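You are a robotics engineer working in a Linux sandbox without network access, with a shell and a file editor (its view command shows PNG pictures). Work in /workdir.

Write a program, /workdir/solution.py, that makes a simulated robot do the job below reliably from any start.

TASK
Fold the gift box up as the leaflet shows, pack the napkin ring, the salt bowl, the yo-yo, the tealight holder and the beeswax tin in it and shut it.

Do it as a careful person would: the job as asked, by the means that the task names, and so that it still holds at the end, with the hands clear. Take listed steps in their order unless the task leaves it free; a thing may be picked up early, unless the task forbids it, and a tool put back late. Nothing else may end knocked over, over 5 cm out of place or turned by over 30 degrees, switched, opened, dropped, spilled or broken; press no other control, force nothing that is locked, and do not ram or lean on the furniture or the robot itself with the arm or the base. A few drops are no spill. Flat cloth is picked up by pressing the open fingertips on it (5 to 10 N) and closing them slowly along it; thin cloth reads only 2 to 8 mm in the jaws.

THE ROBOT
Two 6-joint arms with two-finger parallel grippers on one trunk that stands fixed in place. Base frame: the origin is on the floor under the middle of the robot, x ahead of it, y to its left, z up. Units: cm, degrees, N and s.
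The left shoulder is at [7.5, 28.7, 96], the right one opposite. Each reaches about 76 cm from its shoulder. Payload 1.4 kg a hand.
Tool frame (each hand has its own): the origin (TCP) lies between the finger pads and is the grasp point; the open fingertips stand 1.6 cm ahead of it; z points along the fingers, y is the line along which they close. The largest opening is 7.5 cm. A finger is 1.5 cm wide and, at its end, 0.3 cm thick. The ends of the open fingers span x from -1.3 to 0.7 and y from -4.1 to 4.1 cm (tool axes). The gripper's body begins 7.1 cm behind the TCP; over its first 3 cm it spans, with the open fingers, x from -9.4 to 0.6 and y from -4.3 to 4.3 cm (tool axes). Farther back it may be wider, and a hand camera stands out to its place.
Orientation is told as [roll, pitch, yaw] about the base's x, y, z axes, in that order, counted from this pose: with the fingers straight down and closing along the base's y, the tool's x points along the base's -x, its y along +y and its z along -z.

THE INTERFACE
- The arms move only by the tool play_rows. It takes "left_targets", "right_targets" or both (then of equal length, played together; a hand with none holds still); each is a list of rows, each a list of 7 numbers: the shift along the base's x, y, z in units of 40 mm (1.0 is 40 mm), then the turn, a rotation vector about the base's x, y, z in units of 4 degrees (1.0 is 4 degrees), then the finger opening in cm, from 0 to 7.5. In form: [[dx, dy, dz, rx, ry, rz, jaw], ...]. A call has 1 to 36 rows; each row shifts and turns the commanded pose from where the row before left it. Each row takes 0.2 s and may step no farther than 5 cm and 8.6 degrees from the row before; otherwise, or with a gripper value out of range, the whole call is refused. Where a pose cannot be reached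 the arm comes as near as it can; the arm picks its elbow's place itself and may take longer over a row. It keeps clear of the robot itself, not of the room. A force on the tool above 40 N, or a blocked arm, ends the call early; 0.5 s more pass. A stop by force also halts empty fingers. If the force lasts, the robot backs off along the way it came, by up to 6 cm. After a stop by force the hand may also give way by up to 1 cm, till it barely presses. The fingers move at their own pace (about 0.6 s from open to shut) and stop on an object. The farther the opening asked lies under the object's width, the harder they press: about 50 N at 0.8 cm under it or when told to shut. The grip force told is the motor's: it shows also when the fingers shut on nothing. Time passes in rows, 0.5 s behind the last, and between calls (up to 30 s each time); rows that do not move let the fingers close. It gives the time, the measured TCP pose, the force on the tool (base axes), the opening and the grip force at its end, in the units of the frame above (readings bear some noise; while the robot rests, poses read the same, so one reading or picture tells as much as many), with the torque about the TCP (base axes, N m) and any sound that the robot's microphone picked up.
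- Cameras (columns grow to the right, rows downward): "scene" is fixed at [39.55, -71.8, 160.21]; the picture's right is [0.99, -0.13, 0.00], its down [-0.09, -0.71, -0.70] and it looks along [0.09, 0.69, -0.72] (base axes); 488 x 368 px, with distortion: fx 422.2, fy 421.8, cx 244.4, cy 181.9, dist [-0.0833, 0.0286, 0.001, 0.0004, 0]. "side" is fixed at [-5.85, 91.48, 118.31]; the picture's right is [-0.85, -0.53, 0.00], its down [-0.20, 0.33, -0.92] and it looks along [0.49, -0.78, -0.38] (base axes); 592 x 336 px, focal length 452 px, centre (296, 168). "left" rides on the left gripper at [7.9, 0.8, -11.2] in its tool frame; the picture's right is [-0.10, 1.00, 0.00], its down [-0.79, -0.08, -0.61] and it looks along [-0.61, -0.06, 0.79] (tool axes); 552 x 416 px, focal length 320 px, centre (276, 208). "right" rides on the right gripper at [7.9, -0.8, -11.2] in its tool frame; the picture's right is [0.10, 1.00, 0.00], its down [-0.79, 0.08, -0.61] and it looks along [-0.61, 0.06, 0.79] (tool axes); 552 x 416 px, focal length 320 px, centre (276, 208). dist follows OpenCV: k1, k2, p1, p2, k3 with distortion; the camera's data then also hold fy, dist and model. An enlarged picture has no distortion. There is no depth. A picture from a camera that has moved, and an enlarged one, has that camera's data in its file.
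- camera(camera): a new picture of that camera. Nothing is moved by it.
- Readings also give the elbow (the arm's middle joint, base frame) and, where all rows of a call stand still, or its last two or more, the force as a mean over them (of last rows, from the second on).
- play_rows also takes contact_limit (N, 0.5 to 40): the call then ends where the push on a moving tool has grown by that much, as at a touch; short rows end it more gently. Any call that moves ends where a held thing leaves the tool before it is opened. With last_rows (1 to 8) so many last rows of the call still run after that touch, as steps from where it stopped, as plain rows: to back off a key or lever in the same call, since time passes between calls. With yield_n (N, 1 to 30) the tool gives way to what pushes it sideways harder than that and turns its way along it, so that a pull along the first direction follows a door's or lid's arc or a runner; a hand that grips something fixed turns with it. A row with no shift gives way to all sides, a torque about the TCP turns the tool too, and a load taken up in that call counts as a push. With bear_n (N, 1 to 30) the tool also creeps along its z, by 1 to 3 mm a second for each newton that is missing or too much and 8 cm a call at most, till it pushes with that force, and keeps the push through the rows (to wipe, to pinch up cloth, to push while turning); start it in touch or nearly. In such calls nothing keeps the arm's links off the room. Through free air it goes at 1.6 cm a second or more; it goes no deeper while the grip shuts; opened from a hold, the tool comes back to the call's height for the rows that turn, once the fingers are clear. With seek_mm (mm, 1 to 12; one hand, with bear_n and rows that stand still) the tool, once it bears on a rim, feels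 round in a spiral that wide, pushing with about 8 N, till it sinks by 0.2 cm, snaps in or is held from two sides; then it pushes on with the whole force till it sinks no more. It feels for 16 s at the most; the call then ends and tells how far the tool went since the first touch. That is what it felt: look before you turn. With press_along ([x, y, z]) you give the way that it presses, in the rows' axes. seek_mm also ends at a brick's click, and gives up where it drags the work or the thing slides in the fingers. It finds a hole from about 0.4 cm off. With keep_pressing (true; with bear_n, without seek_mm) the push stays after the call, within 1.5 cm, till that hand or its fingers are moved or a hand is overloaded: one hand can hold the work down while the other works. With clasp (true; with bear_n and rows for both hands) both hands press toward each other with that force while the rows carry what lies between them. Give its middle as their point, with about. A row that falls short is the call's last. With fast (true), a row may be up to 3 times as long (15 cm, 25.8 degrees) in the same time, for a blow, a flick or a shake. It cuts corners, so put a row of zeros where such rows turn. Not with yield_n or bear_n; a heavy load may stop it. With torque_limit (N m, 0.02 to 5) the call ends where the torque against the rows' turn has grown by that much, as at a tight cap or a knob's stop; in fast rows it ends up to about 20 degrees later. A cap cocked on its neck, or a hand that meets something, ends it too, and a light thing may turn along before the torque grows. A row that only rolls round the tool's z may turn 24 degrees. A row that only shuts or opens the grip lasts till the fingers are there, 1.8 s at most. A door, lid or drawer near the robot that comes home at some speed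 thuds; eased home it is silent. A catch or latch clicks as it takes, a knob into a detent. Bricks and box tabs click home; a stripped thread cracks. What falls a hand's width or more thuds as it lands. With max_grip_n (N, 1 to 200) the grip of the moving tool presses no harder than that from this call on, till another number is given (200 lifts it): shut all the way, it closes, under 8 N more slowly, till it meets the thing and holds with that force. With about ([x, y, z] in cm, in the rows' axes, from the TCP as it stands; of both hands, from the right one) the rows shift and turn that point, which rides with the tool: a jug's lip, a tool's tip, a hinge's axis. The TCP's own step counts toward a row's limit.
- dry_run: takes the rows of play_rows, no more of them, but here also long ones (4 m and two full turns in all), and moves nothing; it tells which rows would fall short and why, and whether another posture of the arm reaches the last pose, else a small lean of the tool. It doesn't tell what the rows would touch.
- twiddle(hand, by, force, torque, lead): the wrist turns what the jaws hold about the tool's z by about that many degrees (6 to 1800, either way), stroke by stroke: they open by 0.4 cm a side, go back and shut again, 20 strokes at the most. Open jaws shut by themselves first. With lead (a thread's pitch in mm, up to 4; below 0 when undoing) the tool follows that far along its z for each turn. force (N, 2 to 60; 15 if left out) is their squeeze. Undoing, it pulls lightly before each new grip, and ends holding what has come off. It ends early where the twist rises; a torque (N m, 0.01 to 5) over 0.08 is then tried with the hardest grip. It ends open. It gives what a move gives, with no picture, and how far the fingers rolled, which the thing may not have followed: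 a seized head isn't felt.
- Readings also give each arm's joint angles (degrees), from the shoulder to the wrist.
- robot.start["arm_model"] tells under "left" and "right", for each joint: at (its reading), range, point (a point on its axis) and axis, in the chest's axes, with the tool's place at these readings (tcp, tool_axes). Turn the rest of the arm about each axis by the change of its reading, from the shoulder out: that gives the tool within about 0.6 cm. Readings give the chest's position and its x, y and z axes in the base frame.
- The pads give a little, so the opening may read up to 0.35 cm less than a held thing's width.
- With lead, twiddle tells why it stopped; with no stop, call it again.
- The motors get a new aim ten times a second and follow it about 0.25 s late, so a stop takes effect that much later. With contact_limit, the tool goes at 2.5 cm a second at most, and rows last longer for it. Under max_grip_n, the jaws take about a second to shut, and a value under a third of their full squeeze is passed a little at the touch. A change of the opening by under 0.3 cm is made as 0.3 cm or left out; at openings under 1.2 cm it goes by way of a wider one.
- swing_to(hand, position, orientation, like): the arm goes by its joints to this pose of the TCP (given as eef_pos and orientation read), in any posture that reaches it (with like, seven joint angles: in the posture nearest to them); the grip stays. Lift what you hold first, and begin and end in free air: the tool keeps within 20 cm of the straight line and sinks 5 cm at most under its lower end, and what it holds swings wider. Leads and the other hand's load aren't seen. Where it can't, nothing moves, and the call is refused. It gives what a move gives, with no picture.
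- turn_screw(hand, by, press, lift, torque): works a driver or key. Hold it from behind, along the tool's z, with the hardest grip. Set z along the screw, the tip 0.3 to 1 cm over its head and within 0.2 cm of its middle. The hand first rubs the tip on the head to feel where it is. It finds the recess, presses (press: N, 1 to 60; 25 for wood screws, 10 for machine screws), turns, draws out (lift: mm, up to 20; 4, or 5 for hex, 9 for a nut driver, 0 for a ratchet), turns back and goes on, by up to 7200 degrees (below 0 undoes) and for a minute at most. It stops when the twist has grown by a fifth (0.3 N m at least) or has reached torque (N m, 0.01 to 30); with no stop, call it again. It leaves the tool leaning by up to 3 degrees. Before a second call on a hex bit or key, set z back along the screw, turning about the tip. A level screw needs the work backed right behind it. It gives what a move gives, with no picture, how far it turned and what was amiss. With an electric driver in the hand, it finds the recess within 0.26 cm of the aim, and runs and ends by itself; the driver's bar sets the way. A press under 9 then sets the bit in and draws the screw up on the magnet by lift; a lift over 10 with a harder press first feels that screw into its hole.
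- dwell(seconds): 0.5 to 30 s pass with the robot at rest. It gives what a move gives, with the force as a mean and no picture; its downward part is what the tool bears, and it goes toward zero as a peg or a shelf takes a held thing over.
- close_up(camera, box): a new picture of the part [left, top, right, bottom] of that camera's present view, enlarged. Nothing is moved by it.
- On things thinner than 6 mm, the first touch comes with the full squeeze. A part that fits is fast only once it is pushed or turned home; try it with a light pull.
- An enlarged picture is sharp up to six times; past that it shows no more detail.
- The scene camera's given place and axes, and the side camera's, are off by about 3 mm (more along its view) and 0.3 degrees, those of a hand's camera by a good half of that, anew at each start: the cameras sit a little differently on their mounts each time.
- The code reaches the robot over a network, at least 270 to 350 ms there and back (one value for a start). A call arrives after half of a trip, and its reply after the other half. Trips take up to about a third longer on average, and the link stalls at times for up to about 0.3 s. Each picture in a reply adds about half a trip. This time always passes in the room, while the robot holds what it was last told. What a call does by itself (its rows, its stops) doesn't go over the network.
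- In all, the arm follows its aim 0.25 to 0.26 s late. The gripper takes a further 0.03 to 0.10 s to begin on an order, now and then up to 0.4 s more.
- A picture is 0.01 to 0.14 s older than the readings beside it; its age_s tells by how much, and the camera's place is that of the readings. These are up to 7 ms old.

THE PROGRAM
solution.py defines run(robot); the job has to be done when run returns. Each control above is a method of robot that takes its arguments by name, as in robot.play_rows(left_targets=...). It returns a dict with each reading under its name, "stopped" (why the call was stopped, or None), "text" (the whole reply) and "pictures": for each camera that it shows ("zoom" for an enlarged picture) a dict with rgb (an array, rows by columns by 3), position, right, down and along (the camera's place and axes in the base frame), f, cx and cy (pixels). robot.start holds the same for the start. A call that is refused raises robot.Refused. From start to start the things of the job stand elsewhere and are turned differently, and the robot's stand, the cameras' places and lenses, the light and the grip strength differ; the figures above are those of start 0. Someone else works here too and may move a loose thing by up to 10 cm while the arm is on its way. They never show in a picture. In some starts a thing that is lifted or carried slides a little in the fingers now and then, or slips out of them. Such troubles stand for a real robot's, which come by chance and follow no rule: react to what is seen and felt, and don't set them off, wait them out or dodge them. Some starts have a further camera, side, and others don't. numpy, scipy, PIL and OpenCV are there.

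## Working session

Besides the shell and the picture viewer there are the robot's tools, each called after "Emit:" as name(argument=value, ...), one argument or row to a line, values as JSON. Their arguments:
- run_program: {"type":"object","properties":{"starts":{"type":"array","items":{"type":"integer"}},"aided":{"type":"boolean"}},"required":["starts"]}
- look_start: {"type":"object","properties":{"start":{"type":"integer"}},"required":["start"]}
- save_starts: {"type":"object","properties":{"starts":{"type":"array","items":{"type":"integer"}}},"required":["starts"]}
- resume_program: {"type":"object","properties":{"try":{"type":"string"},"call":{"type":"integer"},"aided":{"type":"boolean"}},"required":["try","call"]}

Start 0 reads:
time_s: 0.0
left_eef_pos: [25.74, 9.51, 101.74]
left_orientation: [0.5, 0.0, -0.1]
left_contact_force: [0.6, -0.1, 0.1]
left_ft_torque: [0.0, 0.02, 0.0]
left_gripper_width: 7.5
left_gripper_force: 0.0
left_joint angles: [40.6, 10.6, 0.0, 84.5, 85.2, 90.4, 40.5]
left_elbow: [11.2, 25.5, 122.0]
right_eef_pos: [24.21, -48.46, 100.2]
right_orientation: [-0.9, 0.1, -0.3]
right_contact_force: [1.1, 0.2, 0.6]
right_ft_torque: [-0.02, 0.03, -0.01]
right_gripper_width: 7.5
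right_gripper_force: 0.0
right_joint angles: [-38.8, 4.0, 0.0, 95.5, 80.0, 90.8, -38.5]
right_elbow: [9.02, -32.41, 122.31]
chest position: [-0.01, -0.0, 96.0]
chest axes: [[1.0, -0.0002, 0.0], [0.0002, 1.0, 0.0], [0.0, 0.0, 1.0]]
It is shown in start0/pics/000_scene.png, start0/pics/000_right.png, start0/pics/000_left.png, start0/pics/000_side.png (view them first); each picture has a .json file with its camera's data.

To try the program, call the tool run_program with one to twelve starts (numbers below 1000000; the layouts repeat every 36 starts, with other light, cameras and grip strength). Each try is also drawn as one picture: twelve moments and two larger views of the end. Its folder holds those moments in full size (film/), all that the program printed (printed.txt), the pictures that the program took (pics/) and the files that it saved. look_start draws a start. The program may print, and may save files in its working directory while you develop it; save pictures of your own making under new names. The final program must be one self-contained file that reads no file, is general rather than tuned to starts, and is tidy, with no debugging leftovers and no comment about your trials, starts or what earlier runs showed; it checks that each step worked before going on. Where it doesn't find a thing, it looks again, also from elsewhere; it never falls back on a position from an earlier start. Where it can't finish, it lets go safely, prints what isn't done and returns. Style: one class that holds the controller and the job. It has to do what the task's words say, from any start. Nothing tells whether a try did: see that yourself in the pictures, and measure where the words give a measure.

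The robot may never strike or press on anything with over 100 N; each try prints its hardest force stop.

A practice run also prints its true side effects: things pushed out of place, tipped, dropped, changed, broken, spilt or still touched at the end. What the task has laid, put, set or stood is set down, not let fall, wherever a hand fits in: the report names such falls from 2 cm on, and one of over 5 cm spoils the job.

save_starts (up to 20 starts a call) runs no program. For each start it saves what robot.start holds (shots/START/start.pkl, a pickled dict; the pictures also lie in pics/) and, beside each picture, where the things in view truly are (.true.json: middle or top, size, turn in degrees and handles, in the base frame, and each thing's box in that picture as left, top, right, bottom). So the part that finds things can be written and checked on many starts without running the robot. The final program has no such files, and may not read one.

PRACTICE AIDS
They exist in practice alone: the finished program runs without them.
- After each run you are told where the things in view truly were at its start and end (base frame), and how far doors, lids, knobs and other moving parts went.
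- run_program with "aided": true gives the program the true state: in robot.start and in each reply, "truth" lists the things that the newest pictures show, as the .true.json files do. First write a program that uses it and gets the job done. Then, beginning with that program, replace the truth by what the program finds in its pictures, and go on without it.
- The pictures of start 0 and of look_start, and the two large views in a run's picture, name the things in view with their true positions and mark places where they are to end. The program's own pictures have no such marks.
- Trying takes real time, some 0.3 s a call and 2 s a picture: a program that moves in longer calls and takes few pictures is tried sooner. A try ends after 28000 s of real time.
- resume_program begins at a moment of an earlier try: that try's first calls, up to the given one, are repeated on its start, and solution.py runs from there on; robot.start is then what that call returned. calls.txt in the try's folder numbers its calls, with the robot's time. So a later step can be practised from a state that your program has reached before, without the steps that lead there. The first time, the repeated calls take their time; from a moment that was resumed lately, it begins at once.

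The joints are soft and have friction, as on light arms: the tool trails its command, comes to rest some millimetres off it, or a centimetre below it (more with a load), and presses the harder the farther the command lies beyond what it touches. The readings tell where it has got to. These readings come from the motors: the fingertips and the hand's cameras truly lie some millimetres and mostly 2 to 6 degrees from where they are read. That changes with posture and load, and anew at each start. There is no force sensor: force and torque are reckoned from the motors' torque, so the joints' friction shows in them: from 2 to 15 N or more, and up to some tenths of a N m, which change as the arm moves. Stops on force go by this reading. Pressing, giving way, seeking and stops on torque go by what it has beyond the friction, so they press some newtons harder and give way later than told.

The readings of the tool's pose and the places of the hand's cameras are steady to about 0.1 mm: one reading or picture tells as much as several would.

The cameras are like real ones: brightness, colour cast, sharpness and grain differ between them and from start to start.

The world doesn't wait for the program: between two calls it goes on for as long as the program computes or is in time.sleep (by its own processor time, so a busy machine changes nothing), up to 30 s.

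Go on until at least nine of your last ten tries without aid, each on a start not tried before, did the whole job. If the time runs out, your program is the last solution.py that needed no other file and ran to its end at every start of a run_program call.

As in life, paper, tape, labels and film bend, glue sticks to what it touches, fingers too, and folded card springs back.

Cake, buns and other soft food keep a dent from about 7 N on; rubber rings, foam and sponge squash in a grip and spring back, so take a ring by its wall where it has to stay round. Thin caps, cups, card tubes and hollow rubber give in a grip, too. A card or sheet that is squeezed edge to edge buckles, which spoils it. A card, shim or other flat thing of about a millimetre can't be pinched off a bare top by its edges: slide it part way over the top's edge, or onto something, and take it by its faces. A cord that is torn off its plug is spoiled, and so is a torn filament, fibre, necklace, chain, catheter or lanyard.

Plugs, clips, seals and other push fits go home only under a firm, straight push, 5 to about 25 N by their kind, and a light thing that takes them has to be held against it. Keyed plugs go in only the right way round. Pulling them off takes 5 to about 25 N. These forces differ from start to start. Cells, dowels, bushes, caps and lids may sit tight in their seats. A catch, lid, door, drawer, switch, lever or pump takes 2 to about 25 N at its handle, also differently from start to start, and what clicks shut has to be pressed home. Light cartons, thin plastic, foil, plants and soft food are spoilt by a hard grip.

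```bash
cd /workdir; ls -laR . | head -50; cat start0/pics/*.json; nproc; free -g; python3 -c "import cv2, scipy, numpy, sys; print(cv2.__version__, scipy.__version__, numpy.__version__, sys.version)"
```

```text
.:
total 16
drwxr-xr-x  4 agent agent 4096 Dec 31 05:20 .
drwxr-xr-x 22 root  root  4096 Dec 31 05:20 ..
drwxr-xr-x  2 agent agent 4096 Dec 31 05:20 pics
drwxr-xr-x  3 agent agent 4096 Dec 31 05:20 start0

./pics:
total 8
drwxr-xr-x 2 agent agent 4096 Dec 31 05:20 .
drwxr-xr-x 4 agent agent 4096 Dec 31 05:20 ..

./start0:
total 12
drwxr-xr-x 3 agent agent 4096 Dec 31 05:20 .
drwxr-xr-x 4 agent agent 4096 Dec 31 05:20 ..
drwxr-xr-x 2 agent agent 4096 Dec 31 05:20 pics

./start0/pics:
total 1264
drwxr-xr-x 2 agent agent   4096 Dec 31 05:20 .
drwxr-xr-x 3 agent agent   4096 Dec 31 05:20 ..
-rw-r--r-- 1 agent agent    197 Jan  1  1970 000_left.json
-rw-r--r-- 1 agent agent 348729 Jan  1  1970 000_left.png
-rw-r--r-- 1 agent agent    198 Jan  1  1970 000_right.json
-rw-r--r-- 1 agent agent 312718 Jan  1  1970 000_right.png
-rw-r--r-- 1 agent agent    273 Jan  1  1970 000_scene.json
-rw-r--r-- 1 agent agent 266246 Jan  1  1970 000_scene.png
-rw-r--r-- 1 agent agent    196 Jan  1  1970 000_side.json
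-rw-r--r-- 1 agent agent 331717 Jan  1  1970 000_side.png
{"position": [17.75, 10.11, 112.95], "right": [0.0988, 0.9951, 0.0086], "down": [0.7866, -0.0834, 0.6118], "along": [0.6096, -0.0537, -0.7909], "f": 319.6, "cx": 276.0, "cy": 208.0, "age_s": 0.014}{"position": [16.35, -49.07, 111.54], "right": [-0.0921, 0.9956, -0.0156], "down": [0.7891, 0.0825, 0.6087], "along": [0.6073, 0.0437, -0.7933], "f": 319.6, "cx": 276.0, "cy": 208.0, "age_s": 0.018}{"position": [39.55, -71.8, 160.21], "right": [0.9914, -0.1311, 0.0], "down": [-0.0943, -0.7126, -0.6952], "along": [0.0912, 0.6892, -0.7188], "f": 422.2, "cx": 244.4, "cy": 181.9, "fy": 421.8, "dist": [-0.0833, 0.0286, 0.001, 0.0004, 0], "model": "radial", "age_s": 0.014}{"position": [-5.85, 91.48, 118.31], "right": [-0.8495, -0.5275, 0.0], "down": [-0.2025, 0.326, -0.9234], "along": [0.4871, -0.7845, -0.3838], "f": 451.9, "cx": 296.0, "cy": 168.0, "age_s": 0.019}2
               total        used        free      shared  buff/cache   available
Mem:               3           0           3           0           0           3
Swap:              0           0           0
4.12.0 1.16.1 2.3.5 3.13.15 (main, Aug  5 2026, 12:25:43) [GCC 15.3.0]
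```

View /workdir/start0/pics/000_scene.png

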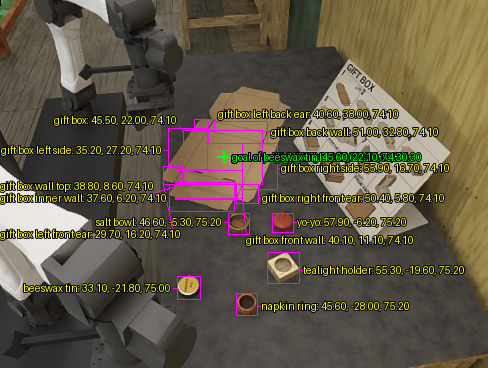

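View /workdir/start0/pics/000_right.png

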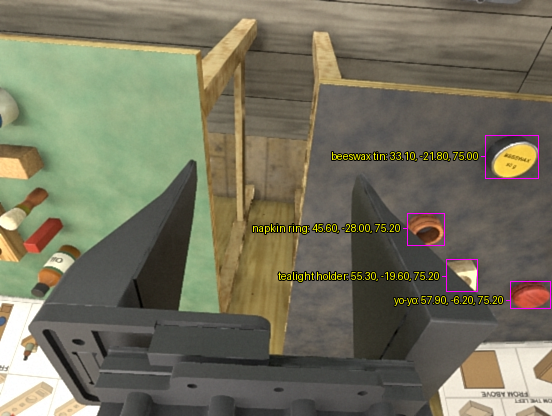

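View /workdir/start0/pics/000_left.png

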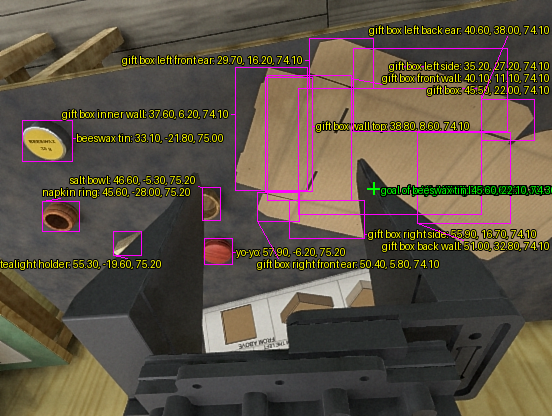

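View /workdir/start0/pics/000_side.png

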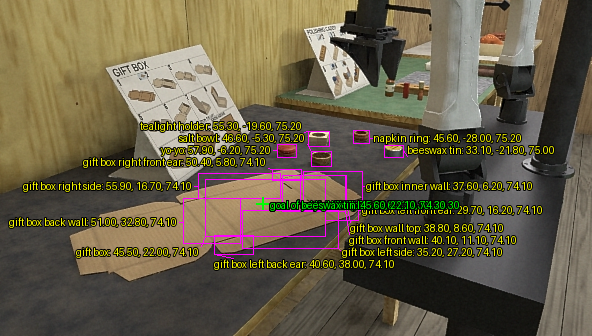

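Emit:
save_starts(
  starts=[0,1,2,3,4,5,6,7,8,9,10,11,12,13,14,15,16,17],
)

```text
shots/0: start.pkl, pics/000_scene.true.json, pics/000_right.true.json, pics/000_left.true.json, pics/000_side.true.json
shots/1: start.pkl, pics/000_scene.true.json, pics/000_right.true.json, pics/000_left.true.json, pics/000_side.true.json
shots/2: start.pkl, pics/000_scene.true.json, pics/000_right.true.json, pics/000_left.true.json, pics/000_side.true.json
shots/3: start.pkl, pics/000_scene.true.json, pics/000_right.true.json, pics/000_left.true.json, pics/000_side.true.json
shots/4: start.pkl, pics/000_scene.true.json, pics/000_right.true.json, pics/000_left.true.json, pics/000_side.true.json
shots/5: start.pkl, pics/000_scene.true.json, pics/000_right.true.json, pics/000_left.true.json, pics/000_side.true.json
shots/6: start.pkl, pics/000_scene.true.json, pics/000_right.true.json, pics/000_left.true.json, pics/000_side.true.json
shots/7: start.pkl, pics/000_scene.true.json, pics/000_right.true.json, pics/000_left.true.json, pics/000_side.true.json
shots/8: start.pkl, pics/000_scene.true.json, pics/000_right.true.json, pics/000_left.true.json, pics/000_side.true.json
shots/9: start.pkl, pics/000_scene.true.json, pics/000_right.true.json, pics/000_left.true.json, pics/000_side.true.json
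shots/10: start.pkl, pics/000_scene.true.json, pics/000_right.true.json, pics/000_left.true.json, pics/000_side.true.json
shots/11: start.pkl, pics/000_scene.true.json, pics/000_right.true.json, pics/000_left.true.json, pics/000_side.true.json
shots/12: start.pkl, pics/000_scene.true.json, pics/000_right.true.json, pics/000_left.true.json, pics/000_side.true.json
shots/13: start.pkl, pics/000_scene.true.json, pics/000_right.true.json, pics/000_left.true.json, pics/000_side.true.json
shots/14: start.pkl, pics/000_scene.true.json, pics/000_right.true.json, pics/000_left.true.json, pics/000_side.true.json
shots/15: start.pkl, pics/000_scene.true.json, pics/000_right.true.json, pics/000_left.true.json, pics/000_side.true.json
shots/16: start.pkl, pics/000_scene.true.json, pics/000_right.true.json, pics/000_left.true.json, pics/000_side.true.json
shots/17: start.pkl, pics/000_scene.true.json, pics/000_right.true.json, pics/000_left.true.json, pics/000_side.true.json
```

```bash
cd /workdir; ls -R shots | head -30; cat shots/0/pics/*scene*.true.json
```

```text
shots:
0
1
10
11
12
13
14
15
16
17
2
3
4
5
6
7
8
9

shots/0:
pics
start.pkl

shots/0/pics:
000_left.json
000_left.png
000_left.true.json
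000_right.json
000_right.png
{"time_s": 0.0, "things": [{"name": "gift box", "centre": [45.5, 22.0, 74.1], "size": [18.3, 19.3, 0.3], "yaw": -27.0, "tilt": 0, "foot_top_z": [74.0, 74.3], "box": [183, 130, 262, 184]}, {"name": "napkin ring", "centre": [45.6, -28.0, 75.2], "size": [4.6, 4.4, 2.4], "yaw": -80.0, "tilt": 0, "foot_top_z": [74.0, 76.4], "box": [236, 293, 257, 315]}, {"name": "gift box inside", "top": [45.6, 22.1, 74.3], "size": [15.6, 15.6], "yaw": -27.0}, {"name": "salt bowl", "centre": [46.6, -5.3, 75.2], "size": [5.4, 5.1, 2.3], "yaw": -37.0, "tilt": 0, "foot_top_z": [74.0, 76.3], "box": [228, 213, 249, 234]}, {"name": "yo-yo", "centre": [57.9, -6.2, 75.2], "size": [5.2, 5.2, 2.4], "yaw": -117.0, "tilt": 0, "foot_top_z": [74.0, 76.4], "box": [272, 213, 293, 232]}, {"name": "tealight holder", "centre": [55.3, -19.6, 75.2], "size": [5.4, 5.4, 2.4], "yaw": 21.0, "tilt": 0, "foot_top_z": [74.0, 76.4], "box": [267, 252, 299, 283]}, {"name": "beeswax tin", "centre": [33.1, -21.8, 75.0], "size": [5.0, 5.0, 2.0], "yaw": 81.0, "tilt": 0, "foot_top_z": [74.0, 76.0], "box": [177, 276, 200, 299]}, {"name": "gift box left front ear", "centre": [29.7, 16.2, 74.1], "handles": [[29.5, 13.8, 74.1]], "moves": "turns", "axis": [-0.89, 0.45, 0.0], "pivot": [30.9, 18.9, 74.1], "now": -0.0, "shut_open": [90.0, 0.0], "box": [163, 166, 182, 184]}, {"name": "gift box inner wall", "centre": [37.6, 6.2, 74.1], "handles": [[36.9, 4.8, 74.1]], "moves": "turns", "axis": [-0.89, 0.45, 0.0], "pivot": [38.7, 8.4, 74.1], "now": 0.0, "shut_open": [90.0, 0.0], "box": [169, 184, 234, 211]}, {"name": "gift box wall top", "centre": [38.8, 8.6, 74.1], "moves": "turns", "axis": [-0.89, 0.45, 0.0], "pivot": [39.0, 9.0, 74.1], "now": -0.0, "shut_open": [90.0, 0.0], "box": [175, 182, 235, 199]}, {"name":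 "gift box front wall", "centre": [40.1, 11.1, 74.1], "moves": "turns", "axis": [-0.89, 0.45, 0.0], "pivot": [41.2, 13.3, 74.1], "now": -0.0, "shut_open": [90.0, 0.0], "box": [175, 170, 242, 198]}, {"name": "gift box left side", "centre": [35.2, 27.2, 74.1], "moves": "turns", "axis": [0.45, 0.89, 0.0], "pivot": [37.4, 26.1, 74.1], "now": 0.0, "shut_open": [90.0, 0.0], "box": [168, 128, 207, 169]}, {"name": "gift box right front ear", "centre": [50.4, 5.8, 74.1], "handles": [[49.0, 4.0, 74.1]], "moves": "turns", "axis": [-0.89, 0.45, 0.0], "pivot": [51.8, 8.4, 74.1], "now": -0.0, "shut_open": [90.0, 0.0], "box": [236, 184, 258, 203]}, {"name": "gift box right side", "centre": [55.9, 16.7, 74.1], "moves": "turns", "axis": [-0.45, -0.89, 0.0], "pivot": [53.7, 17.9, 74.1], "now": 0.0, "shut_open": [90.0, 0.0], "box": [242, 143, 277, 189]}, {"name": "gift box left back ear", "centre": [40.6, 38.0, 74.1], "handles": [[42.4, 39.4, 74.1]], "moves": "turns", "axis": [0.89, -0.45, 0.0], "pivot": [39.3, 35.5, 74.1], "now": 0.0, "shut_open": [90.0, 0.0], "box": [194, 119, 214, 131]}, {"name": "gift box back wall", "centre": [51.0, 32.8, 74.1], "moves": "turns", "axis": [0.89, -0.45, 0.0], "pivot": [49.9, 30.6, 74.1], "now": -0.0, "shut_open": [90.0, 0.0], "box": [208, 121, 267, 143]}]}
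```

Emit:
save_starts(
  starts=[18,19,20,21,22,23,24,25,26,27,28,29,30,31,32,33,34,35],
)

```text
shots/18: start.pkl, pics/000_scene.true.json, pics/000_right.true.json, pics/000_left.true.json, pics/000_side.true.json
shots/19: start.pkl, pics/000_scene.true.json, pics/000_right.true.json, pics/000_left.true.json, pics/000_side.true.json
shots/20: start.pkl, pics/000_scene.true.json, pics/000_right.true.json, pics/000_left.true.json, pics/000_side.true.json
shots/21: start.pkl, pics/000_scene.true.json, pics/000_right.true.json, pics/000_left.true.json, pics/000_side.true.json
shots/22: start.pkl, pics/000_scene.true.json, pics/000_right.true.json, pics/000_left.true.json, pics/000_side.true.json
shots/23: start.pkl, pics/000_scene.true.json, pics/000_right.true.json, pics/000_left.true.json, pics/000_side.true.json
shots/24: start.pkl, pics/000_scene.true.json, pics/000_right.true.json, pics/000_left.true.json, pics/000_side.true.json
shots/25: start.pkl, pics/000_scene.true.json, pics/000_right.true.json, pics/000_left.true.json, pics/000_side.true.json
shots/26: start.pkl, pics/000_scene.true.json, pics/000_right.true.json, pics/000_left.true.json, pics/000_side.true.json
shots/27: start.pkl, pics/000_scene.true.json, pics/000_right.true.json, pics/000_left.true.json, pics/000_side.true.json
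shots/28: start.pkl, pics/000_scene.true.json, pics/000_right.true.json, pics/000_left.true.json, pics/000_side.true.json
shots/29: start.pkl, pics/000_scene.true.json, pics/000_right.true.json, pics/000_left.true.json, pics/000_side.true.json
shots/30: start.pkl, pics/000_scene.true.json, pics/000_right.true.json, pics/000_left.true.json, pics/000_side.true.json
shots/31: start.pkl, pics/000_scene.true.json, pics/000_right.true.json, pics/000_left.true.json, pics/000_side.true.json
shots/32: start.pkl, pics/000_scene.true.json, pics/000_right.true.json, pics/000_left.true.json, pics/000_side.true.json
shots/33: start.pkl, pics/000_scene.true.json, pics/000_right.true.json, pics/000_left.true.json, pics/000_side.true.json
shots/34: start.pkl, pics/000_scene.true.json, pics/000_right.true.json, pics/000_left.true.json, pics/000_side.true.json
shots/35: start.pkl, pics/000_scene.true.json, pics/000_right.true.json, pics/000_left.true.json, pics/000_side.true.json
```

```bash
cd /workdir; cat > showtruth.py <<'E'
import json,glob,sys,pickle
for s in map(int,sys.argv[1:]):
    d={}
    for f in glob.glob(f'shots/{s}/pics/*.true.json'):
        for t in json.load(open(f))['things']:
            t.pop('box',None); d[t['name']]=t
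    print('=====',s)
    for k,t in d.items(): print(t)
E
python3 showtruth.py 0 1 2; python3 -c "
import pickle
d=pickle.load(open('shots/0/start.pkl','rb'))
for k,v in d.items():
    if k!='pictures': print(k,':',v)
for k,v in d['pictures'].items(): print(k,{a:(b if a!='rgb' else b.shape) for a,b in v.items()})
"
```

```text
===== 0
{'name': 'gift box', 'centre': [45.5, 22.0, 74.1], 'size': [18.3, 19.3, 0.3], 'yaw': -27.0, 'tilt': 0, 'foot_top_z': [74.0, 74.3]}
{'name': 'napkin ring', 'centre': [45.6, -28.0, 75.2], 'size': [4.6, 4.4, 2.4], 'yaw': -80.0, 'tilt': 0, 'foot_top_z': [74.0, 76.4]}
{'name': 'gift box inside', 'top': [45.6, 22.1, 74.3], 'size': [15.6, 15.6], 'yaw': -27.0}
{'name': 'salt bowl', 'centre': [46.6, -5.3, 75.2], 'size': [5.4, 5.1, 2.3], 'yaw': -37.0, 'tilt': 0, 'foot_top_z': [74.0, 76.3]}
{'name': 'yo-yo', 'centre': [57.9, -6.2, 75.2], 'size': [5.2, 5.2, 2.4], 'yaw': -117.0, 'tilt': 0, 'foot_top_z': [74.0, 76.4]}
{'name': 'tealight holder', 'centre': [55.3, -19.6, 75.2], 'size': [5.4, 5.4, 2.4], 'yaw': 21.0, 'tilt': 0, 'foot_top_z': [74.0, 76.4]}
{'name': 'beeswax tin', 'centre': [33.1, -21.8, 75.0], 'size': [5.0, 5.0, 2.0], 'yaw': 81.0, 'tilt': 0, 'foot_top_z': [74.0, 76.0]}
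{'name': 'gift box left front ear', 'centre': [29.7, 16.2, 74.1], 'handles': [[29.5, 13.8, 74.1]], 'moves': 'turns', 'axis': [-0.89, 0.45, 0.0], 'pivot': [30.9, 18.9, 74.1], 'now': -0.0, 'shut_open': [90.0, 0.0]}
{'name': 'gift box inner wall', 'centre': [37.6, 6.2, 74.1], 'handles': [[36.9, 4.8, 74.1]], 'moves': 'turns', 'axis': [-0.89, 0.45, 0.0], 'pivot': [38.7, 8.4, 74.1], 'now': 0.0, 'shut_open': [90.0, 0.0]}
{'name': 'gift box wall top', 'centre': [38.8, 8.6, 74.1], 'moves': 'turns', 'axis': [-0.89, 0.45, 0.0], 'pivot': [39.0, 9.0, 74.1], 'now': -0.0, 'shut_open': [90.0, 0.0]}
{'name': 'gift box front wall', 'centre': [40.1, 11.1, 74.1], 'moves': 'turns', 'axis': [-0.89, 0.45, 0.0], 'pivot': [41.2, 13.3, 74.1], 'now': -0.0, 'shut_open': [90.0, 0.0]}
{'name': 'gift box left side', 'centre': [35.2, 27.2, 74.1], 'moves': 'turns', 'axis': [0.45, 0.89, 0.0], 'pivot': [37.4, 26.1, 74.1], 'now': 0.0, 'shut_open': [90.0, 0.0]}
{'name': 'gift box right front ear', 'centre': [50.4, 5.8, 74.1], 'handles': [[49.0, 4.0, 74.1]], 'moves': 'turns', 'axis': [-0.89, 0.45, 0.0], 'pivot': [51.8, 8.4, 74.1], 'now': -0.0, 'shut_open': [90.0, 0.0]}
{'name': 'gift box right side', 'centre': [55.9, 16.7, 74.1], 'moves': 'turns', 'axis': [-0.45, -0.89, 0.0], 'pivot': [53.7, 17.9, 74.1], 'now': 0.0, 'shut_open': [90.0, 0.0]}
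{'name': 'gift box left back ear', 'centre': [40.6, 38.0, 74.1], 'handles': [[42.4, 39.4, 74.1]], 'moves': 'turns', 'axis': [0.89, -0.45, 0.0], 'pivot': [39.3, 35.5, 74.1], 'now': 0.0, 'shut_open': [90.0, 0.0]}
{'name': 'gift box back wall', 'centre': [51.0, 32.8, 74.1], 'moves': 'turns', 'axis': [0.89, -0.45, 0.0], 'pivot': [49.9, 30.6, 74.1], 'now': -0.0, 'shut_open': [90.0, 0.0]}
===== 1
{'name': 'gift box', 'centre': [41.5, 17.9, 74.1], 'size': [18.3, 19.3, 0.3], 'yaw': 3.0, 'tilt': 0, 'foot_top_z': [74.0, 74.3]}
{'name': 'napkin ring', 'centre': [30.8, -15.1, 75.2], 'size': [4.6, 4.4, 2.4], 'yaw': -86.0, 'tilt': 0, 'foot_top_z': [74.0, 76.4]}
{'name': 'gift box inside', 'top': [41.5, 18.0, 74.3], 'size': [15.6, 15.6], 'yaw': 3.0}
{'name': 'salt bowl', 'centre': [46.0, -10.5, 75.2], 'size': [5.4, 5.1, 2.3], 'yaw': 121.0, 'tilt': 0, 'foot_top_z': [74.0, 76.3]}
{'name': 'yo-yo', 'centre': [60.6, -4.0, 75.2], 'size': [5.2, 5.2, 2.4], 'yaw': -72.0, 'tilt': 0, 'foot_top_z': [74.0, 76.4]}
{'name': 'tealight holder', 'centre': [44.5, -21.2, 75.2], 'size': [5.4, 5.4, 2.4], 'yaw': -61.0, 'tilt': 0, 'foot_top_z': [74.0, 76.4]}
{'name': 'beeswax tin', 'centre': [33.2, -22.7, 75.0], 'size': [5.0, 5.0, 2.0], 'yaw': 74.0, 'tilt': 0, 'foot_top_z': [74.0, 76.0]}
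{'name': 'gift box left front ear', 'centre': [30.7, 4.9, 74.1], 'handles': [[31.8, 2.7, 74.1]], 'moves': 'turns', 'axis': [-1.0, -0.06, 0.0], 'pivot': [30.5, 7.8, 74.1], 'now': -0.0, 'shut_open': [90.0, 0.0]}
{'name': 'gift box left side', 'centre': [29.9, 17.2, 74.1], 'moves': 'turns', 'axis': [-0.06, 1.0, 0.0], 'pivot': [32.4, 17.3, 74.1], 'now': 0.0, 'shut_open': [90.0, 0.0]}
{'name': 'gift box front wall', 'centre': [42.3, 5.7, 74.1], 'moves': 'turns', 'axis': [-1.0, -0.06, 0.0], 'pivot': [42.1, 8.2, 74.1], 'now': -0.0, 'shut_open': [90.0, 0.0]}
{'name': 'gift box wall top', 'centre': [42.4, 3.0, 74.1], 'moves': 'turns', 'axis': [-1.0, -0.06, 0.0], 'pivot': [42.4, 3.3, 74.1], 'now': -0.0, 'shut_open': [90.0, 0.0]}
{'name': 'gift box inner wall', 'centre': [42.6, 0.2, 74.1], 'handles': [[42.7, -1.4, 74.1]], 'moves': 'turns', 'axis': [-1.0, -0.06, 0.0], 'pivot': [42.5, 2.6, 74.1], 'now': 0.0, 'shut_open': [90.0, 0.0]}
{'name': 'gift box left back ear', 'centre': [29.2, 29.2, 74.1], 'handles': [[30.1, 31.4, 74.1]], 'moves': 'turns', 'axis': [1.0, 0.06, 0.0], 'pivot': [29.3, 26.5, 74.1], 'now': 0.0, 'shut_open': [90.0, 0.0]}
{'name': 'gift box back wall', 'centre': [40.8, 30.0, 74.1], 'moves': 'turns', 'axis': [1.0, 0.06, 0.0], 'pivot': [41.0, 27.5, 74.1], 'now': -0.0, 'shut_open': [90.0, 0.0]}
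{'name': 'gift box right front ear', 'centre': [53.9, 6.3, 74.1], 'handles': [[53.6, 4.0, 74.1]], 'moves': 'turns', 'axis': [-1.0, -0.06, 0.0], 'pivot': [53.8, 9.3, 74.1], 'now': -0.0, 'shut_open': [90.0, 0.0]}
{'name': 'gift box right side', 'centre': [53.1, 18.6, 74.1], 'moves': 'turns', 'axis': [0.06, -1.0, 0.0], 'pivot': [50.7, 18.4, 74.1], 'now': 0.0, 'shut_open': [90.0, 0.0]}
===== 2
{'name': 'gift box', 'centre': [37.4, 25.1, 74.1], 'size': [18.3, 19.3, 0.3], 'yaw': 39.0, 'tilt': 0, 'foot_top_z': [74.0, 74.3]}
{'name': 'napkin ring', 'centre': [34.9, -2.9, 75.2], 'size': [4.6, 4.4, 2.4], 'yaw': -60.0, 'tilt': 0, 'foot_top_z': [74.0, 76.4]}
{'name': 'gift box inside', 'top': [37.3, 25.2, 74.3], 'size': [15.6, 15.6], 'yaw': 39.0}
{'name': 'salt bowl', 'centre': [31.3, -24.8, 75.2], 'size': [5.4, 5.1, 2.3], 'yaw': -178.0, 'tilt': 0, 'foot_top_z': [74.0, 76.3]}
{'name': 'yo-yo', 'centre': [59.8, -5.6, 75.2], 'size': [5.2, 5.2, 2.4], 'yaw': 168.0, 'tilt': 0, 'foot_top_z': [74.0, 76.4]}
{'name': 'tealight holder', 'centre': [50.6, -7.8, 75.2], 'size': [5.4, 5.4, 2.4], 'yaw': 174.0, 'tilt': 0, 'foot_top_z': [74.0, 76.4]}
{'name': 'beeswax tin', 'centre': [51.3, -18.3, 75.0], 'size': [5.0, 5.0, 2.0], 'yaw': 7.0, 'tilt': 0, 'foot_top_z': [74.0, 76.0]}
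{'name': 'gift box left side', 'centre': [28.4, 17.7, 74.1], 'moves': 'turns', 'axis': [-0.63, 0.78, 0.0], 'pivot': [30.3, 19.3, 74.1], 'now': 0.0, 'shut_open': [90.0, 0.0]}
{'name': 'gift box left front ear', 'centre': [36.2, 8.3, 74.1], 'handles': [[38.4, 7.1, 74.1]], 'moves': 'turns', 'axis': [-0.78, -0.63, 0.0], 'pivot': [34.3, 10.5, 74.1], 'now': -0.0, 'shut_open': [90.0, 0.0]}
{'name': 'gift box front wall', 'centre': [45.1, 15.7, 74.1], 'moves': 'turns', 'axis': [-0.78, -0.63, 0.0], 'pivot': [43.5, 17.6, 74.1], 'now': -0.0, 'shut_open': [90.0, 0.0]}
{'name': 'gift box wall top', 'centre': [46.9, 13.5, 74.1], 'moves': 'turns', 'axis': [-0.78, -0.63, 0.0], 'pivot': [46.6, 13.8, 74.1], 'now': -0.0, 'shut_open': [90.0, 0.0]}
{'name': 'gift box inner wall', 'centre': [48.6, 11.4, 74.1], 'handles': [[49.6, 10.1, 74.1]], 'moves': 'turns', 'axis': [-0.78, -0.63, 0.0], 'pivot': [47.1, 13.3, 74.1], 'now': -0.0, 'shut_open': [90.0, 0.0]}
{'name': 'gift box left back ear', 'centre': [20.8, 27.1, 74.1], 'handles': [[20.3, 29.4, 74.1]], 'moves': 'turns', 'axis': [0.78, 0.63, 0.0], 'pivot': [22.5, 24.9, 74.1], 'now': 0.0, 'shut_open': [90.0, 0.0]}
{'name': 'gift box back wall', 'centre': [29.8, 34.5, 74.1], 'moves': 'turns', 'axis': [0.78, 0.63, 0.0], 'pivot': [31.3, 32.6, 74.1], 'now': -0.0, 'shut_open': [90.0, 0.0]}
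{'name': 'gift box right side', 'centre': [46.4, 32.4, 74.1], 'moves': 'turns', 'axis': [0.63, -0.78, 0.0], 'pivot': [44.5, 30.9, 74.1], 'now': 0.0, 'shut_open': [90.0, 0.0]}
{'name': 'gift box right front ear', 'centre': [54.2, 22.9, 74.1], 'handles': [[55.3, 20.9, 74.1]], 'moves': 'turns', 'axis': [-0.78, -0.63, 0.0], 'pivot': [52.4, 25.2, 74.1], 'now': -0.0, 'shut_open': [90.0, 0.0]}
stopped : None
text : time_s: 0.0
left_eef_pos: [25.74, 9.51, 101.74]
left_orientation: [0.5, 0.0, -0.1]
left_contact_force: [0.6, -0.1, 0.1]
left_ft_torque: [0.0, 0.02, 0.0]
left_gripper_width: 7.5
left_gripper_force: 0.0
left_joint angles: [40.6, 10.6, 0.0, 84.5, 85.2, 90.4, 40.5]
left_elbow: [11.2, 25.5, 122.0]
right_eef_pos: [24.21, -48.46, 100.2]
right_orientation: [-0.9, 0.1, -0.3]
right_contact_force: [1.1, 0.2, 0.6]
right_ft_torque: [-0.02, 0.03, -0.01]
right_gripper_width: 7.5
right_gripper_force: 0.0
right_joint angles: [-38.8, 4.0, 0.0, 95.5, 80.0, 90.8, -38.5]
right_elbow: [9.02, -32.41, 122.31]
chest position: [-0.01, -0.0, 96.0]
chest axes: [[1.0, -0.0002, 0.0], [0.0002, 1.0, 0.0], [0.0, 0.0, 1.0]]
time_s : 0.0
left_eef_pos : [25.74, 9.51, 101.74]
left_orientation : [0.5, 0.0, -0.1]
left_contact_force : [0.6, -0.1, 0.1]
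left_ft_torque : [0.0, 0.02, 0.0]
left_gripper_width : 7.5
left_gripper_force : 0.0
left_joint angles : [40.6, 10.6, 0.0, 84.5, 85.2, 90.4, 40.5]
left_elbow : [11.2, 25.5, 122.0]
right_eef_pos : [24.21, -48.46, 100.2]
right_orientation : [-0.9, 0.1, -0.3]
right_contact_force : [1.1, 0.2, 0.6]
right_ft_torque : [-0.02, 0.03, -0.01]
right_gripper_width : 7.5
right_gripper_force : 0.0
right_joint angles : [-38.8, 4.0, 0.0, 95.5, 80.0, 90.8, -38.5]
right_elbow : [9.02, -32.41, 122.31]
chest position : [-0.01, -0.0, 96.0]
chest axes : [[1.0, -0.0002, 0.0], [0.0002, 1.0, 0.0], [0.0, 0.0, 1.0]]
arm_model : {'left': {'at': [40.56, 10.57, 0.0, 84.46, 85.25, 90.4, 40.52], 'range': [[-148.0, 173.0], [-88.0, 118.0], [0.0, 0.0], [2.0, 175.0], [-88.0, 88.0], [2.0, 178.0], [-118.0, 118.0]], 'point': [[6.0, 30.0, -4.09], [7.52, 28.7, 0.0], [7.52, 28.7, 0.0], [11.2, 25.55, 25.95], [30.14, 9.34, 29.78], [33.12, 6.8, 22.36], [30.12, 9.39, 18.85]], 'axis': [[0.0, 0.0, -1.0], [0.6502, 0.7598, 0.0], [0.0, 0.0, 0.0], [0.6502, 0.7598, 0.0], [0.6502, 0.7598, 0.0], [0.7598, -0.6502, -0.0049], [-0.0008, -0.0085, 1.0]], 'slides': [False, False, False, False, False, False, False], 'tcp': [25.73, 9.51, 5.75], 'tool_axes': [[-1.0, 0.0007, -0.0008], [0.0007, 1.0, 0.0085], [0.0008, 0.0085, -1.0]]}, 'right': {'at': [-38.76, 4.02, 0.0, 95.46, 80.05, 90.81, -38.49], 'range': [[-148.0, 173.0], [-88.0, 118.0], [0.0, 0.0], [2.0, 175.0], [-88.0, 88.0], [2.0, 178.0], [-118.0, 118.0]], 'point': [[6.0, -30.0, -4.09], [7.56, -31.25, 0.0], [7.56, -31.25, 0.0], [9.01, -32.41, 26.33], [28.62, -48.16, 28.22], [31.75, -50.67, 20.85], [28.66, -48.26, 17.29]], 'axis': [[0.0, 0.0, 1.0], [0.6261, 0.7798, 0.0], [0.0, 0.0, 0.0], [0.6261, 0.7798, 0.0], [0.6261, 0.7798, 0.0], [-0.7797, 0.6261, -0.0082], [-0.0025, -0.0162, -0.9999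]], 'slides': [False, False, False, False, False, False, False], 'tcp': [24.23, -48.45, 4.2], 'tool_axes': [[-1.0, 0.0049, 0.0024], [0.0048, 0.9999, -0.0162], [-0.0025, -0.0162, -0.9999]]}}
scene {'position': array([ 39.55, -71.8 , 160.21]), 'right': array([ 0.9914, -0.1311,  0.    ]), 'down': array([-0.0943, -0.7126, -0.6952]), 'along': array([ 0.0912,  0.6892, -0.7188]), 'f': 422.2, 'cx': 244.4, 'cy': 181.9, 'fy': 421.8, 'dist': array([-0.0833,  0.0286,  0.001 ,  0.0004,  0.    ]), 'model': 'radial', 'age_s': 0.014, 'rgb': (368, 488, 3)}
right {'position': array([ 16.35, -49.07, 111.54]), 'right': array([-0.0921,  0.9956, -0.0156]), 'down': array([0.7891, 0.0825, 0.6087]), 'along': array([ 0.6073,  0.0437, -0.7933]), 'f': 319.6, 'cx': 276.0, 'cy': 208.0, 'age_s': 0.018, 'rgb': (416, 552, 3)}
left {'position': array([ 17.75,  10.11, 112.95]), 'right': array([0.0988, 0.9951, 0.0086]), 'down': array([ 0.7866, -0.0834,  0.6118]), 'along': array([ 0.6096, -0.0537, -0.7909]), 'f': 319.6, 'cx': 276.0, 'cy': 208.0, 'age_s': 0.014, 'rgb': (416, 552, 3)}
side {'position': array([ -5.85,  91.48, 118.31]), 'right': array([-0.8495, -0.5275,  0.    ]), 'down': array([-0.2025,  0.326 , -0.9234]), 'along': array([ 0.4871, -0.7845, -0.3838]), 'f': 451.9, 'cx': 296.0, 'cy': 168.0, 'age_s': 0.019, 'rgb': (336, 592, 3)}
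```

```bash
cd /workdir; python3 - <<'E'
import json,glob,sys,pickle
import numpy as np, cv2
ims=[]
names=set()
for s in range(36):
    d={}
    for f in glob.glob(f'shots/{s}/pics/*.true.json'):
        for t in json.load(open(f))['things']:
            t.pop('box',None); d[t['name']]=t
    names|=set(d)
    p=pickle.load(open(f'shots/{s}/start.pkl','rb'))
    b=d['gift box']
    print(s,b['centre'],b['size'],b['yaw'],[ (d[n]['centre'][:2]) if n in d else None for n in ['napkin ring','salt bowl','yo-yo','tealight holder','beeswax tin']],p['pictures']['scene']['position'],list(p['pictures']))
    ims.append(p['pictures']['scene']['rgb'])
print(names)
for k in range(3):
    g=np.vstack([np.hstack(ims[k*12+r*4:k*12+r*4+4]) for r in range(3)])
    cv2.imwrite(f'pics/grid{k}.png',g[:,:,::-1])
E
cat > solution.py <<'E'
def run(robot):
    robot.close_up(camera="scene", box=[290,50,460,230])
    robot.close_up(camera="side", box=[95,45,250,165])
    robot.close_up(camera="scene", box=[155,80,310,220])
E
```

```text
0 [45.5, 22.0, 74.1] [18.3, 19.3, 0.3] -27.0 [[45.6, -28.0], [46.6, -5.3], [57.9, -6.2], [55.3, -19.6], [33.1, -21.8]] [ 39.55 -71.8  160.21] ['scene', 'right', 'left', 'side']
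1 [41.5, 17.9, 74.1] [18.3, 19.3, 0.3] 3.0 [[30.8, -15.1], [46.0, -10.5], [60.6, -4.0], [44.5, -21.2], [33.2, -22.7]] [ 22.31  76.16 161.74] ['scene', 'right', 'left', 'side']
2 [37.4, 25.1, 74.1] [18.3, 19.3, 0.3] 39.0 [[34.9, -2.9], [31.3, -24.8], [59.8, -5.6], [50.6, -7.8], [51.3, -18.3]] [ 16.22 126.42 225.11] ['scene', 'right', 'left', 'side']
3 [45.0, 17.2, 74.1] [18.3, 19.3, 0.3] 21.0 [[49.1, -24.0], [37.7, -7.2], [47.0, -12.4], [28.0, -15.5], [40.9, -22.4]] [ 11.5   76.83 152.54] ['scene', 'right', 'left', 'side']
4 [45.1, 27.0, 74.1] [18.3, 19.3, 0.3] 13.0 [[50.0, -2.7], [36.0, -9.5], [40.6, -22.9], [62.9, -13.1], [62.5, 0.8]] [ 18.86 100.41 136.78] ['scene', 'right', 'left', 'side']
5 [33.9, 17.3, 74.1] [18.3, 19.3, 0.3] -4.0 [[33.8, -26.3], [39.1, -16.7], [44.6, -25.4], [32.1, -35.1], [51.4, -9.4]] [  2.6   85.38 136.51] ['scene', 'right', 'left', 'side']
6 [45.1, 9.5, 74.1] [18.3, 19.3, 0.3] 14.0 [[31.3, -21.4], [34.6, -34.3], [59.8, -21.9], [41.5, -22.6], [57.2, -35.6]] [ 27.42  86.59 136.52] ['scene', 'right', 'left', 'side']
7 [42.7, 7.7, 74.1] [18.3, 19.3, 0.3] 23.0 [[27.1, -15.5], [35.4, -21.7], [56.1, -23.1], [25.9, -23.5], [42.2, -41.3]] [ 82.45 -38.8  170.44] ['scene', 'right', 'left', 'side']
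8 [32.2, 19.5, 74.1] [18.3, 19.3, 0.3] -23.0 [[24.9, -5.5], [46.3, -17.5], [22.2, -25.1], [30.7, -21.7], [40.8, -6.9]] [ 45.68 122.63 227.75] ['scene', 'right', 'left', 'side']
9 [45.7, 17.9, 74.1] [18.3, 19.3, 0.3] -1.0 [[33.2, -23.1], [62.1, -20.8], [37.2, -13.1], [41.7, -26.9], [52.0, -17.2]] [-16.14 107.62 155.77] ['scene', 'right', 'left', 'side']
10 [49.7, 26.7, 74.1] [18.3, 19.3, 0.3] 26.0 [[43.1, -9.9], [40.6, -28.8], [34.5, -13.5], [49.1, -18.9], [67.3, -8.6]] [ -3.63  76.64 157.31] ['scene', 'right', 'left', 'side']
11 [40.9, 20.4, 74.1] [18.3, 19.3, 0.3] 1.0 [[36.0, -4.0], [43.2, -13.2], [60.9, -7.5], [33.1, -15.0], [46.0, -25.2]] [-17.42 108.38 153.72] ['scene', 'right', 'left', 'side']
12 [46.8, 15.5, 74.1] [18.3, 19.3, 0.3] 15.0 [[35.7, -16.0], [37.3, -6.2], [48.5, -16.5], [26.2, -16.0], [55.7, -25.7]] [ 12.18  77.01 148.8 ] ['scene', 'right', 'left', 'side']
13 [37.7, 21.9, 74.1] [18.3, 19.3, 0.3] 33.0 [[25.7, -2.8], [31.7, -21.4], [46.6, -19.6], [37.3, -10.0], [46.0, -28.1]] [  8.27  82.6  155.65] ['scene', 'right', 'left', 'side']
14 [49.2, 23.3, 74.1] [18.3, 19.3, 0.3] 1.0 [[50.1, -3.0], [36.8, -17.5], [45.2, -26.8], [44.4, -15.5], [37.5, -4.6]] [ 41.44  88.   150.53] ['scene', 'right', 'left', 'side']
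15 [37.0, 25.4, 74.1] [18.3, 19.3, 0.3] 4.0 [[57.3, -24.6], [29.8, -3.2], [60.8, -7.0], [33.6, -22.4], [50.7, -1.0]] [  7.7   76.43 165.21] ['scene', 'right', 'left', 'side']
16 [39.5, 20.4, 74.1] [18.3, 19.3, 0.3] -23.0 [[26.0, -7.0], [46.2, -30.4], [55.8, -1.9], [28.8, -18.6], [34.9, -8.6]] [ 19.42  79.67 153.71] ['scene', 'right', 'left', 'side']
17 [38.2, 12.9, 74.1] [18.3, 19.3, 0.3] 17.0 [[34.9, -27.8], [56.3, -10.2], [53.8, -18.5], [29.4, -11.0], [25.2, -25.9]] [  5.48  85.15 140.86] ['scene', 'right', 'left', 'side']
18 [45.3, 13.0, 74.1] [18.3, 19.3, 0.3] 29.0 [[28.5, -24.5], [59.3, -20.6], [35.0, -14.3], [49.4, -33.3], [36.8, -28.0]] [-51.7  118.26 181.63] ['scene', 'right', 'left', 'side']
19 [48.4, 23.6, 74.1] [18.3, 19.3, 0.3] 17.0 [[46.9, -31.4], [40.4, -15.1], [65.1, -9.0], [38.6, -4.7], [60.9, -17.6]] [-34.56 189.66 204.65] ['scene', 'right', 'left', 'side']
20 [48.9, 21.6, 74.1] [18.3, 19.3, 0.3] 3.0 [[58.6, -1.6], [55.1, -11.8], [57.6, -23.5], [70.1, 2.1], [43.3, -10.3]] [  0.76 110.14 167.23] ['scene', 'right', 'left', 'side']
21 [48.9, 20.9, 74.1] [18.3, 19.3, 0.3] 6.0 [[43.7, -16.4], [35.1, -3.2], [35.6, -25.8], [59.1, -14.3], [56.0, -28.2]] [ -0.57 -34.71 174.8 ] ['scene', 'right', 'left', 'side']
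22 [48.9, 23.8, 74.1] [18.3, 19.3, 0.3] 12.0 [[35.6, -8.0], [56.0, -14.2], [46.5, -29.1], [45.7, -14.8], [34.0, -23.0]] [ 25.94  96.23 139.54] ['scene', 'right', 'left', 'side']
23 [32.1, 37.3, 74.1] [18.3, 19.3, 0.3] -7.0 [[34.0, -6.8], [43.1, -1.2], [24.1, 12.4], [33.0, 2.8], [23.9, -0.7]] [ 12.74  93.17 162.35] ['scene', 'right', 'left', 'side']
24 [43.6, 18.4, 74.1] [18.3, 19.3, 0.3] 18.0 [[32.5, -9.6], [43.4, -10.9], [60.6, -17.1], [43.4, -35.0], [41.1, -25.7]] [ 14.97  86.99 144.67] ['scene', 'right', 'left', 'side']
25 [41.5, 15.5, 74.1] [18.3, 19.3, 0.3] 11.0 [[23.4, 3.2], [36.6, -14.4], [48.8, -14.7], [27.0, -12.0], [48.8, -26.3]] [ 12.85 -54.46 169.3 ] ['scene', 'right', 'left', 'side']
26 [40.3, 23.9, 74.1] [18.3, 19.3, 0.3] 26.0 [[33.9, -14.8], [39.8, -4.6], [51.1, -4.0], [44.4, -16.7], [28.0, -1.8]] [ -3.71  78.43 152.62] ['scene', 'right', 'left', 'side']
27 [51.7, 22.8, 74.1] [18.3, 19.3, 0.3] 18.0 [[52.0, -4.3], [62.4, -12.1], [64.0, -1.6], [42.3, -8.1], [50.2, -16.3]] [-15.82 137.64 194.54] ['scene', 'right', 'left', 'side']
28 [51.5, 11.9, 74.1] [18.3, 19.3, 0.3] -27.0 [[44.3, -38.2], [42.4, -14.3], [51.4, -26.3], [50.4, -16.5], [37.1, -22.4]] [ 40.44  84.18 142.58] ['scene', 'right', 'left', 'side']
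29 [50.9, 17.3, 74.1] [18.3, 19.3, 0.3] 7.0 [[67.7, -9.9], [43.6, -7.2], [61.2, -22.1], [42.3, -21.9], [52.7, -18.5]] [ 27.48  88.22 142.01] ['scene', 'right', 'left', 'side']
30 [52.9, 18.4, 74.1] [18.3, 19.3, 0.3] 12.0 [[63.9, -21.3], [39.2, -12.2], [38.3, -1.4], [55.5, -7.9], [45.1, -31.3]] [ 16.88  85.42 147.29] ['scene', 'right', 'left', 'side']
31 [46.3, 19.5, 74.1] [18.3, 19.3, 0.3] -14.0 [[36.4, -7.6], [44.8, -8.5], [30.1, 4.2], [42.7, -22.4], [54.1, -13.0]] [ 23.04  78.37 159.72] ['scene', 'right', 'left', 'side']
32 [41.8, 30.3, 74.1] [18.3, 19.3, 0.3] -7.0 [[30.6, 5.7], [40.0, 3.8], [39.8, -13.3], [41.8, -4.0], [50.4, -14.0]] [ -7.92  88.71 140.97] ['scene', 'right', 'left', 'side']
33 [46.5, 28.4, 74.1] [18.3, 19.3, 0.3] -14.0 [[55.2, -7.2], [47.0, -4.1], [50.5, -22.4], [29.1, -3.9], [57.1, 4.4]] [ 21.42 -75.48 200.58] ['scene', 'right', 'left', 'side']
34 [30.5, 22.1, 74.1] [18.3, 19.3, 0.3] 14.0 [[19.9, 2.6], [23.5, -9.3], [32.8, -10.8], [46.5, -9.6], [43.3, -22.1]] [ 14.85  82.39 158.34] ['scene', 'right', 'left', 'side']
35 [48.8, 17.7, 74.1] [18.3, 19.3, 0.3] -8.0 [[57.2, -14.3], [46.1, -35.7], [48.2, -17.6], [51.5, -27.1], [66.3, -29.6]] [ 45.62 -80.95 158.69] ['scene', 'right', 'left', 'side']
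{'gift box right front ear', 'gift box left side', 'wax brush', 'napkin ring', 'yo-yo', 'gift box wall top', 'salt bowl', 'gift box right back ear', 'gift box front wall', 'gift box inside', 'gift box inner wall', 'filler stick', 'gift box back wall', 'cork block', 'gift box left back ear', 'gift box left lid wing', 'beeswax tin', 'gift box lid', 'wax pot', 'oil bottle', 'gift box', 'gift box right side', 'gift box left front ear', 'tealight holder'}
```

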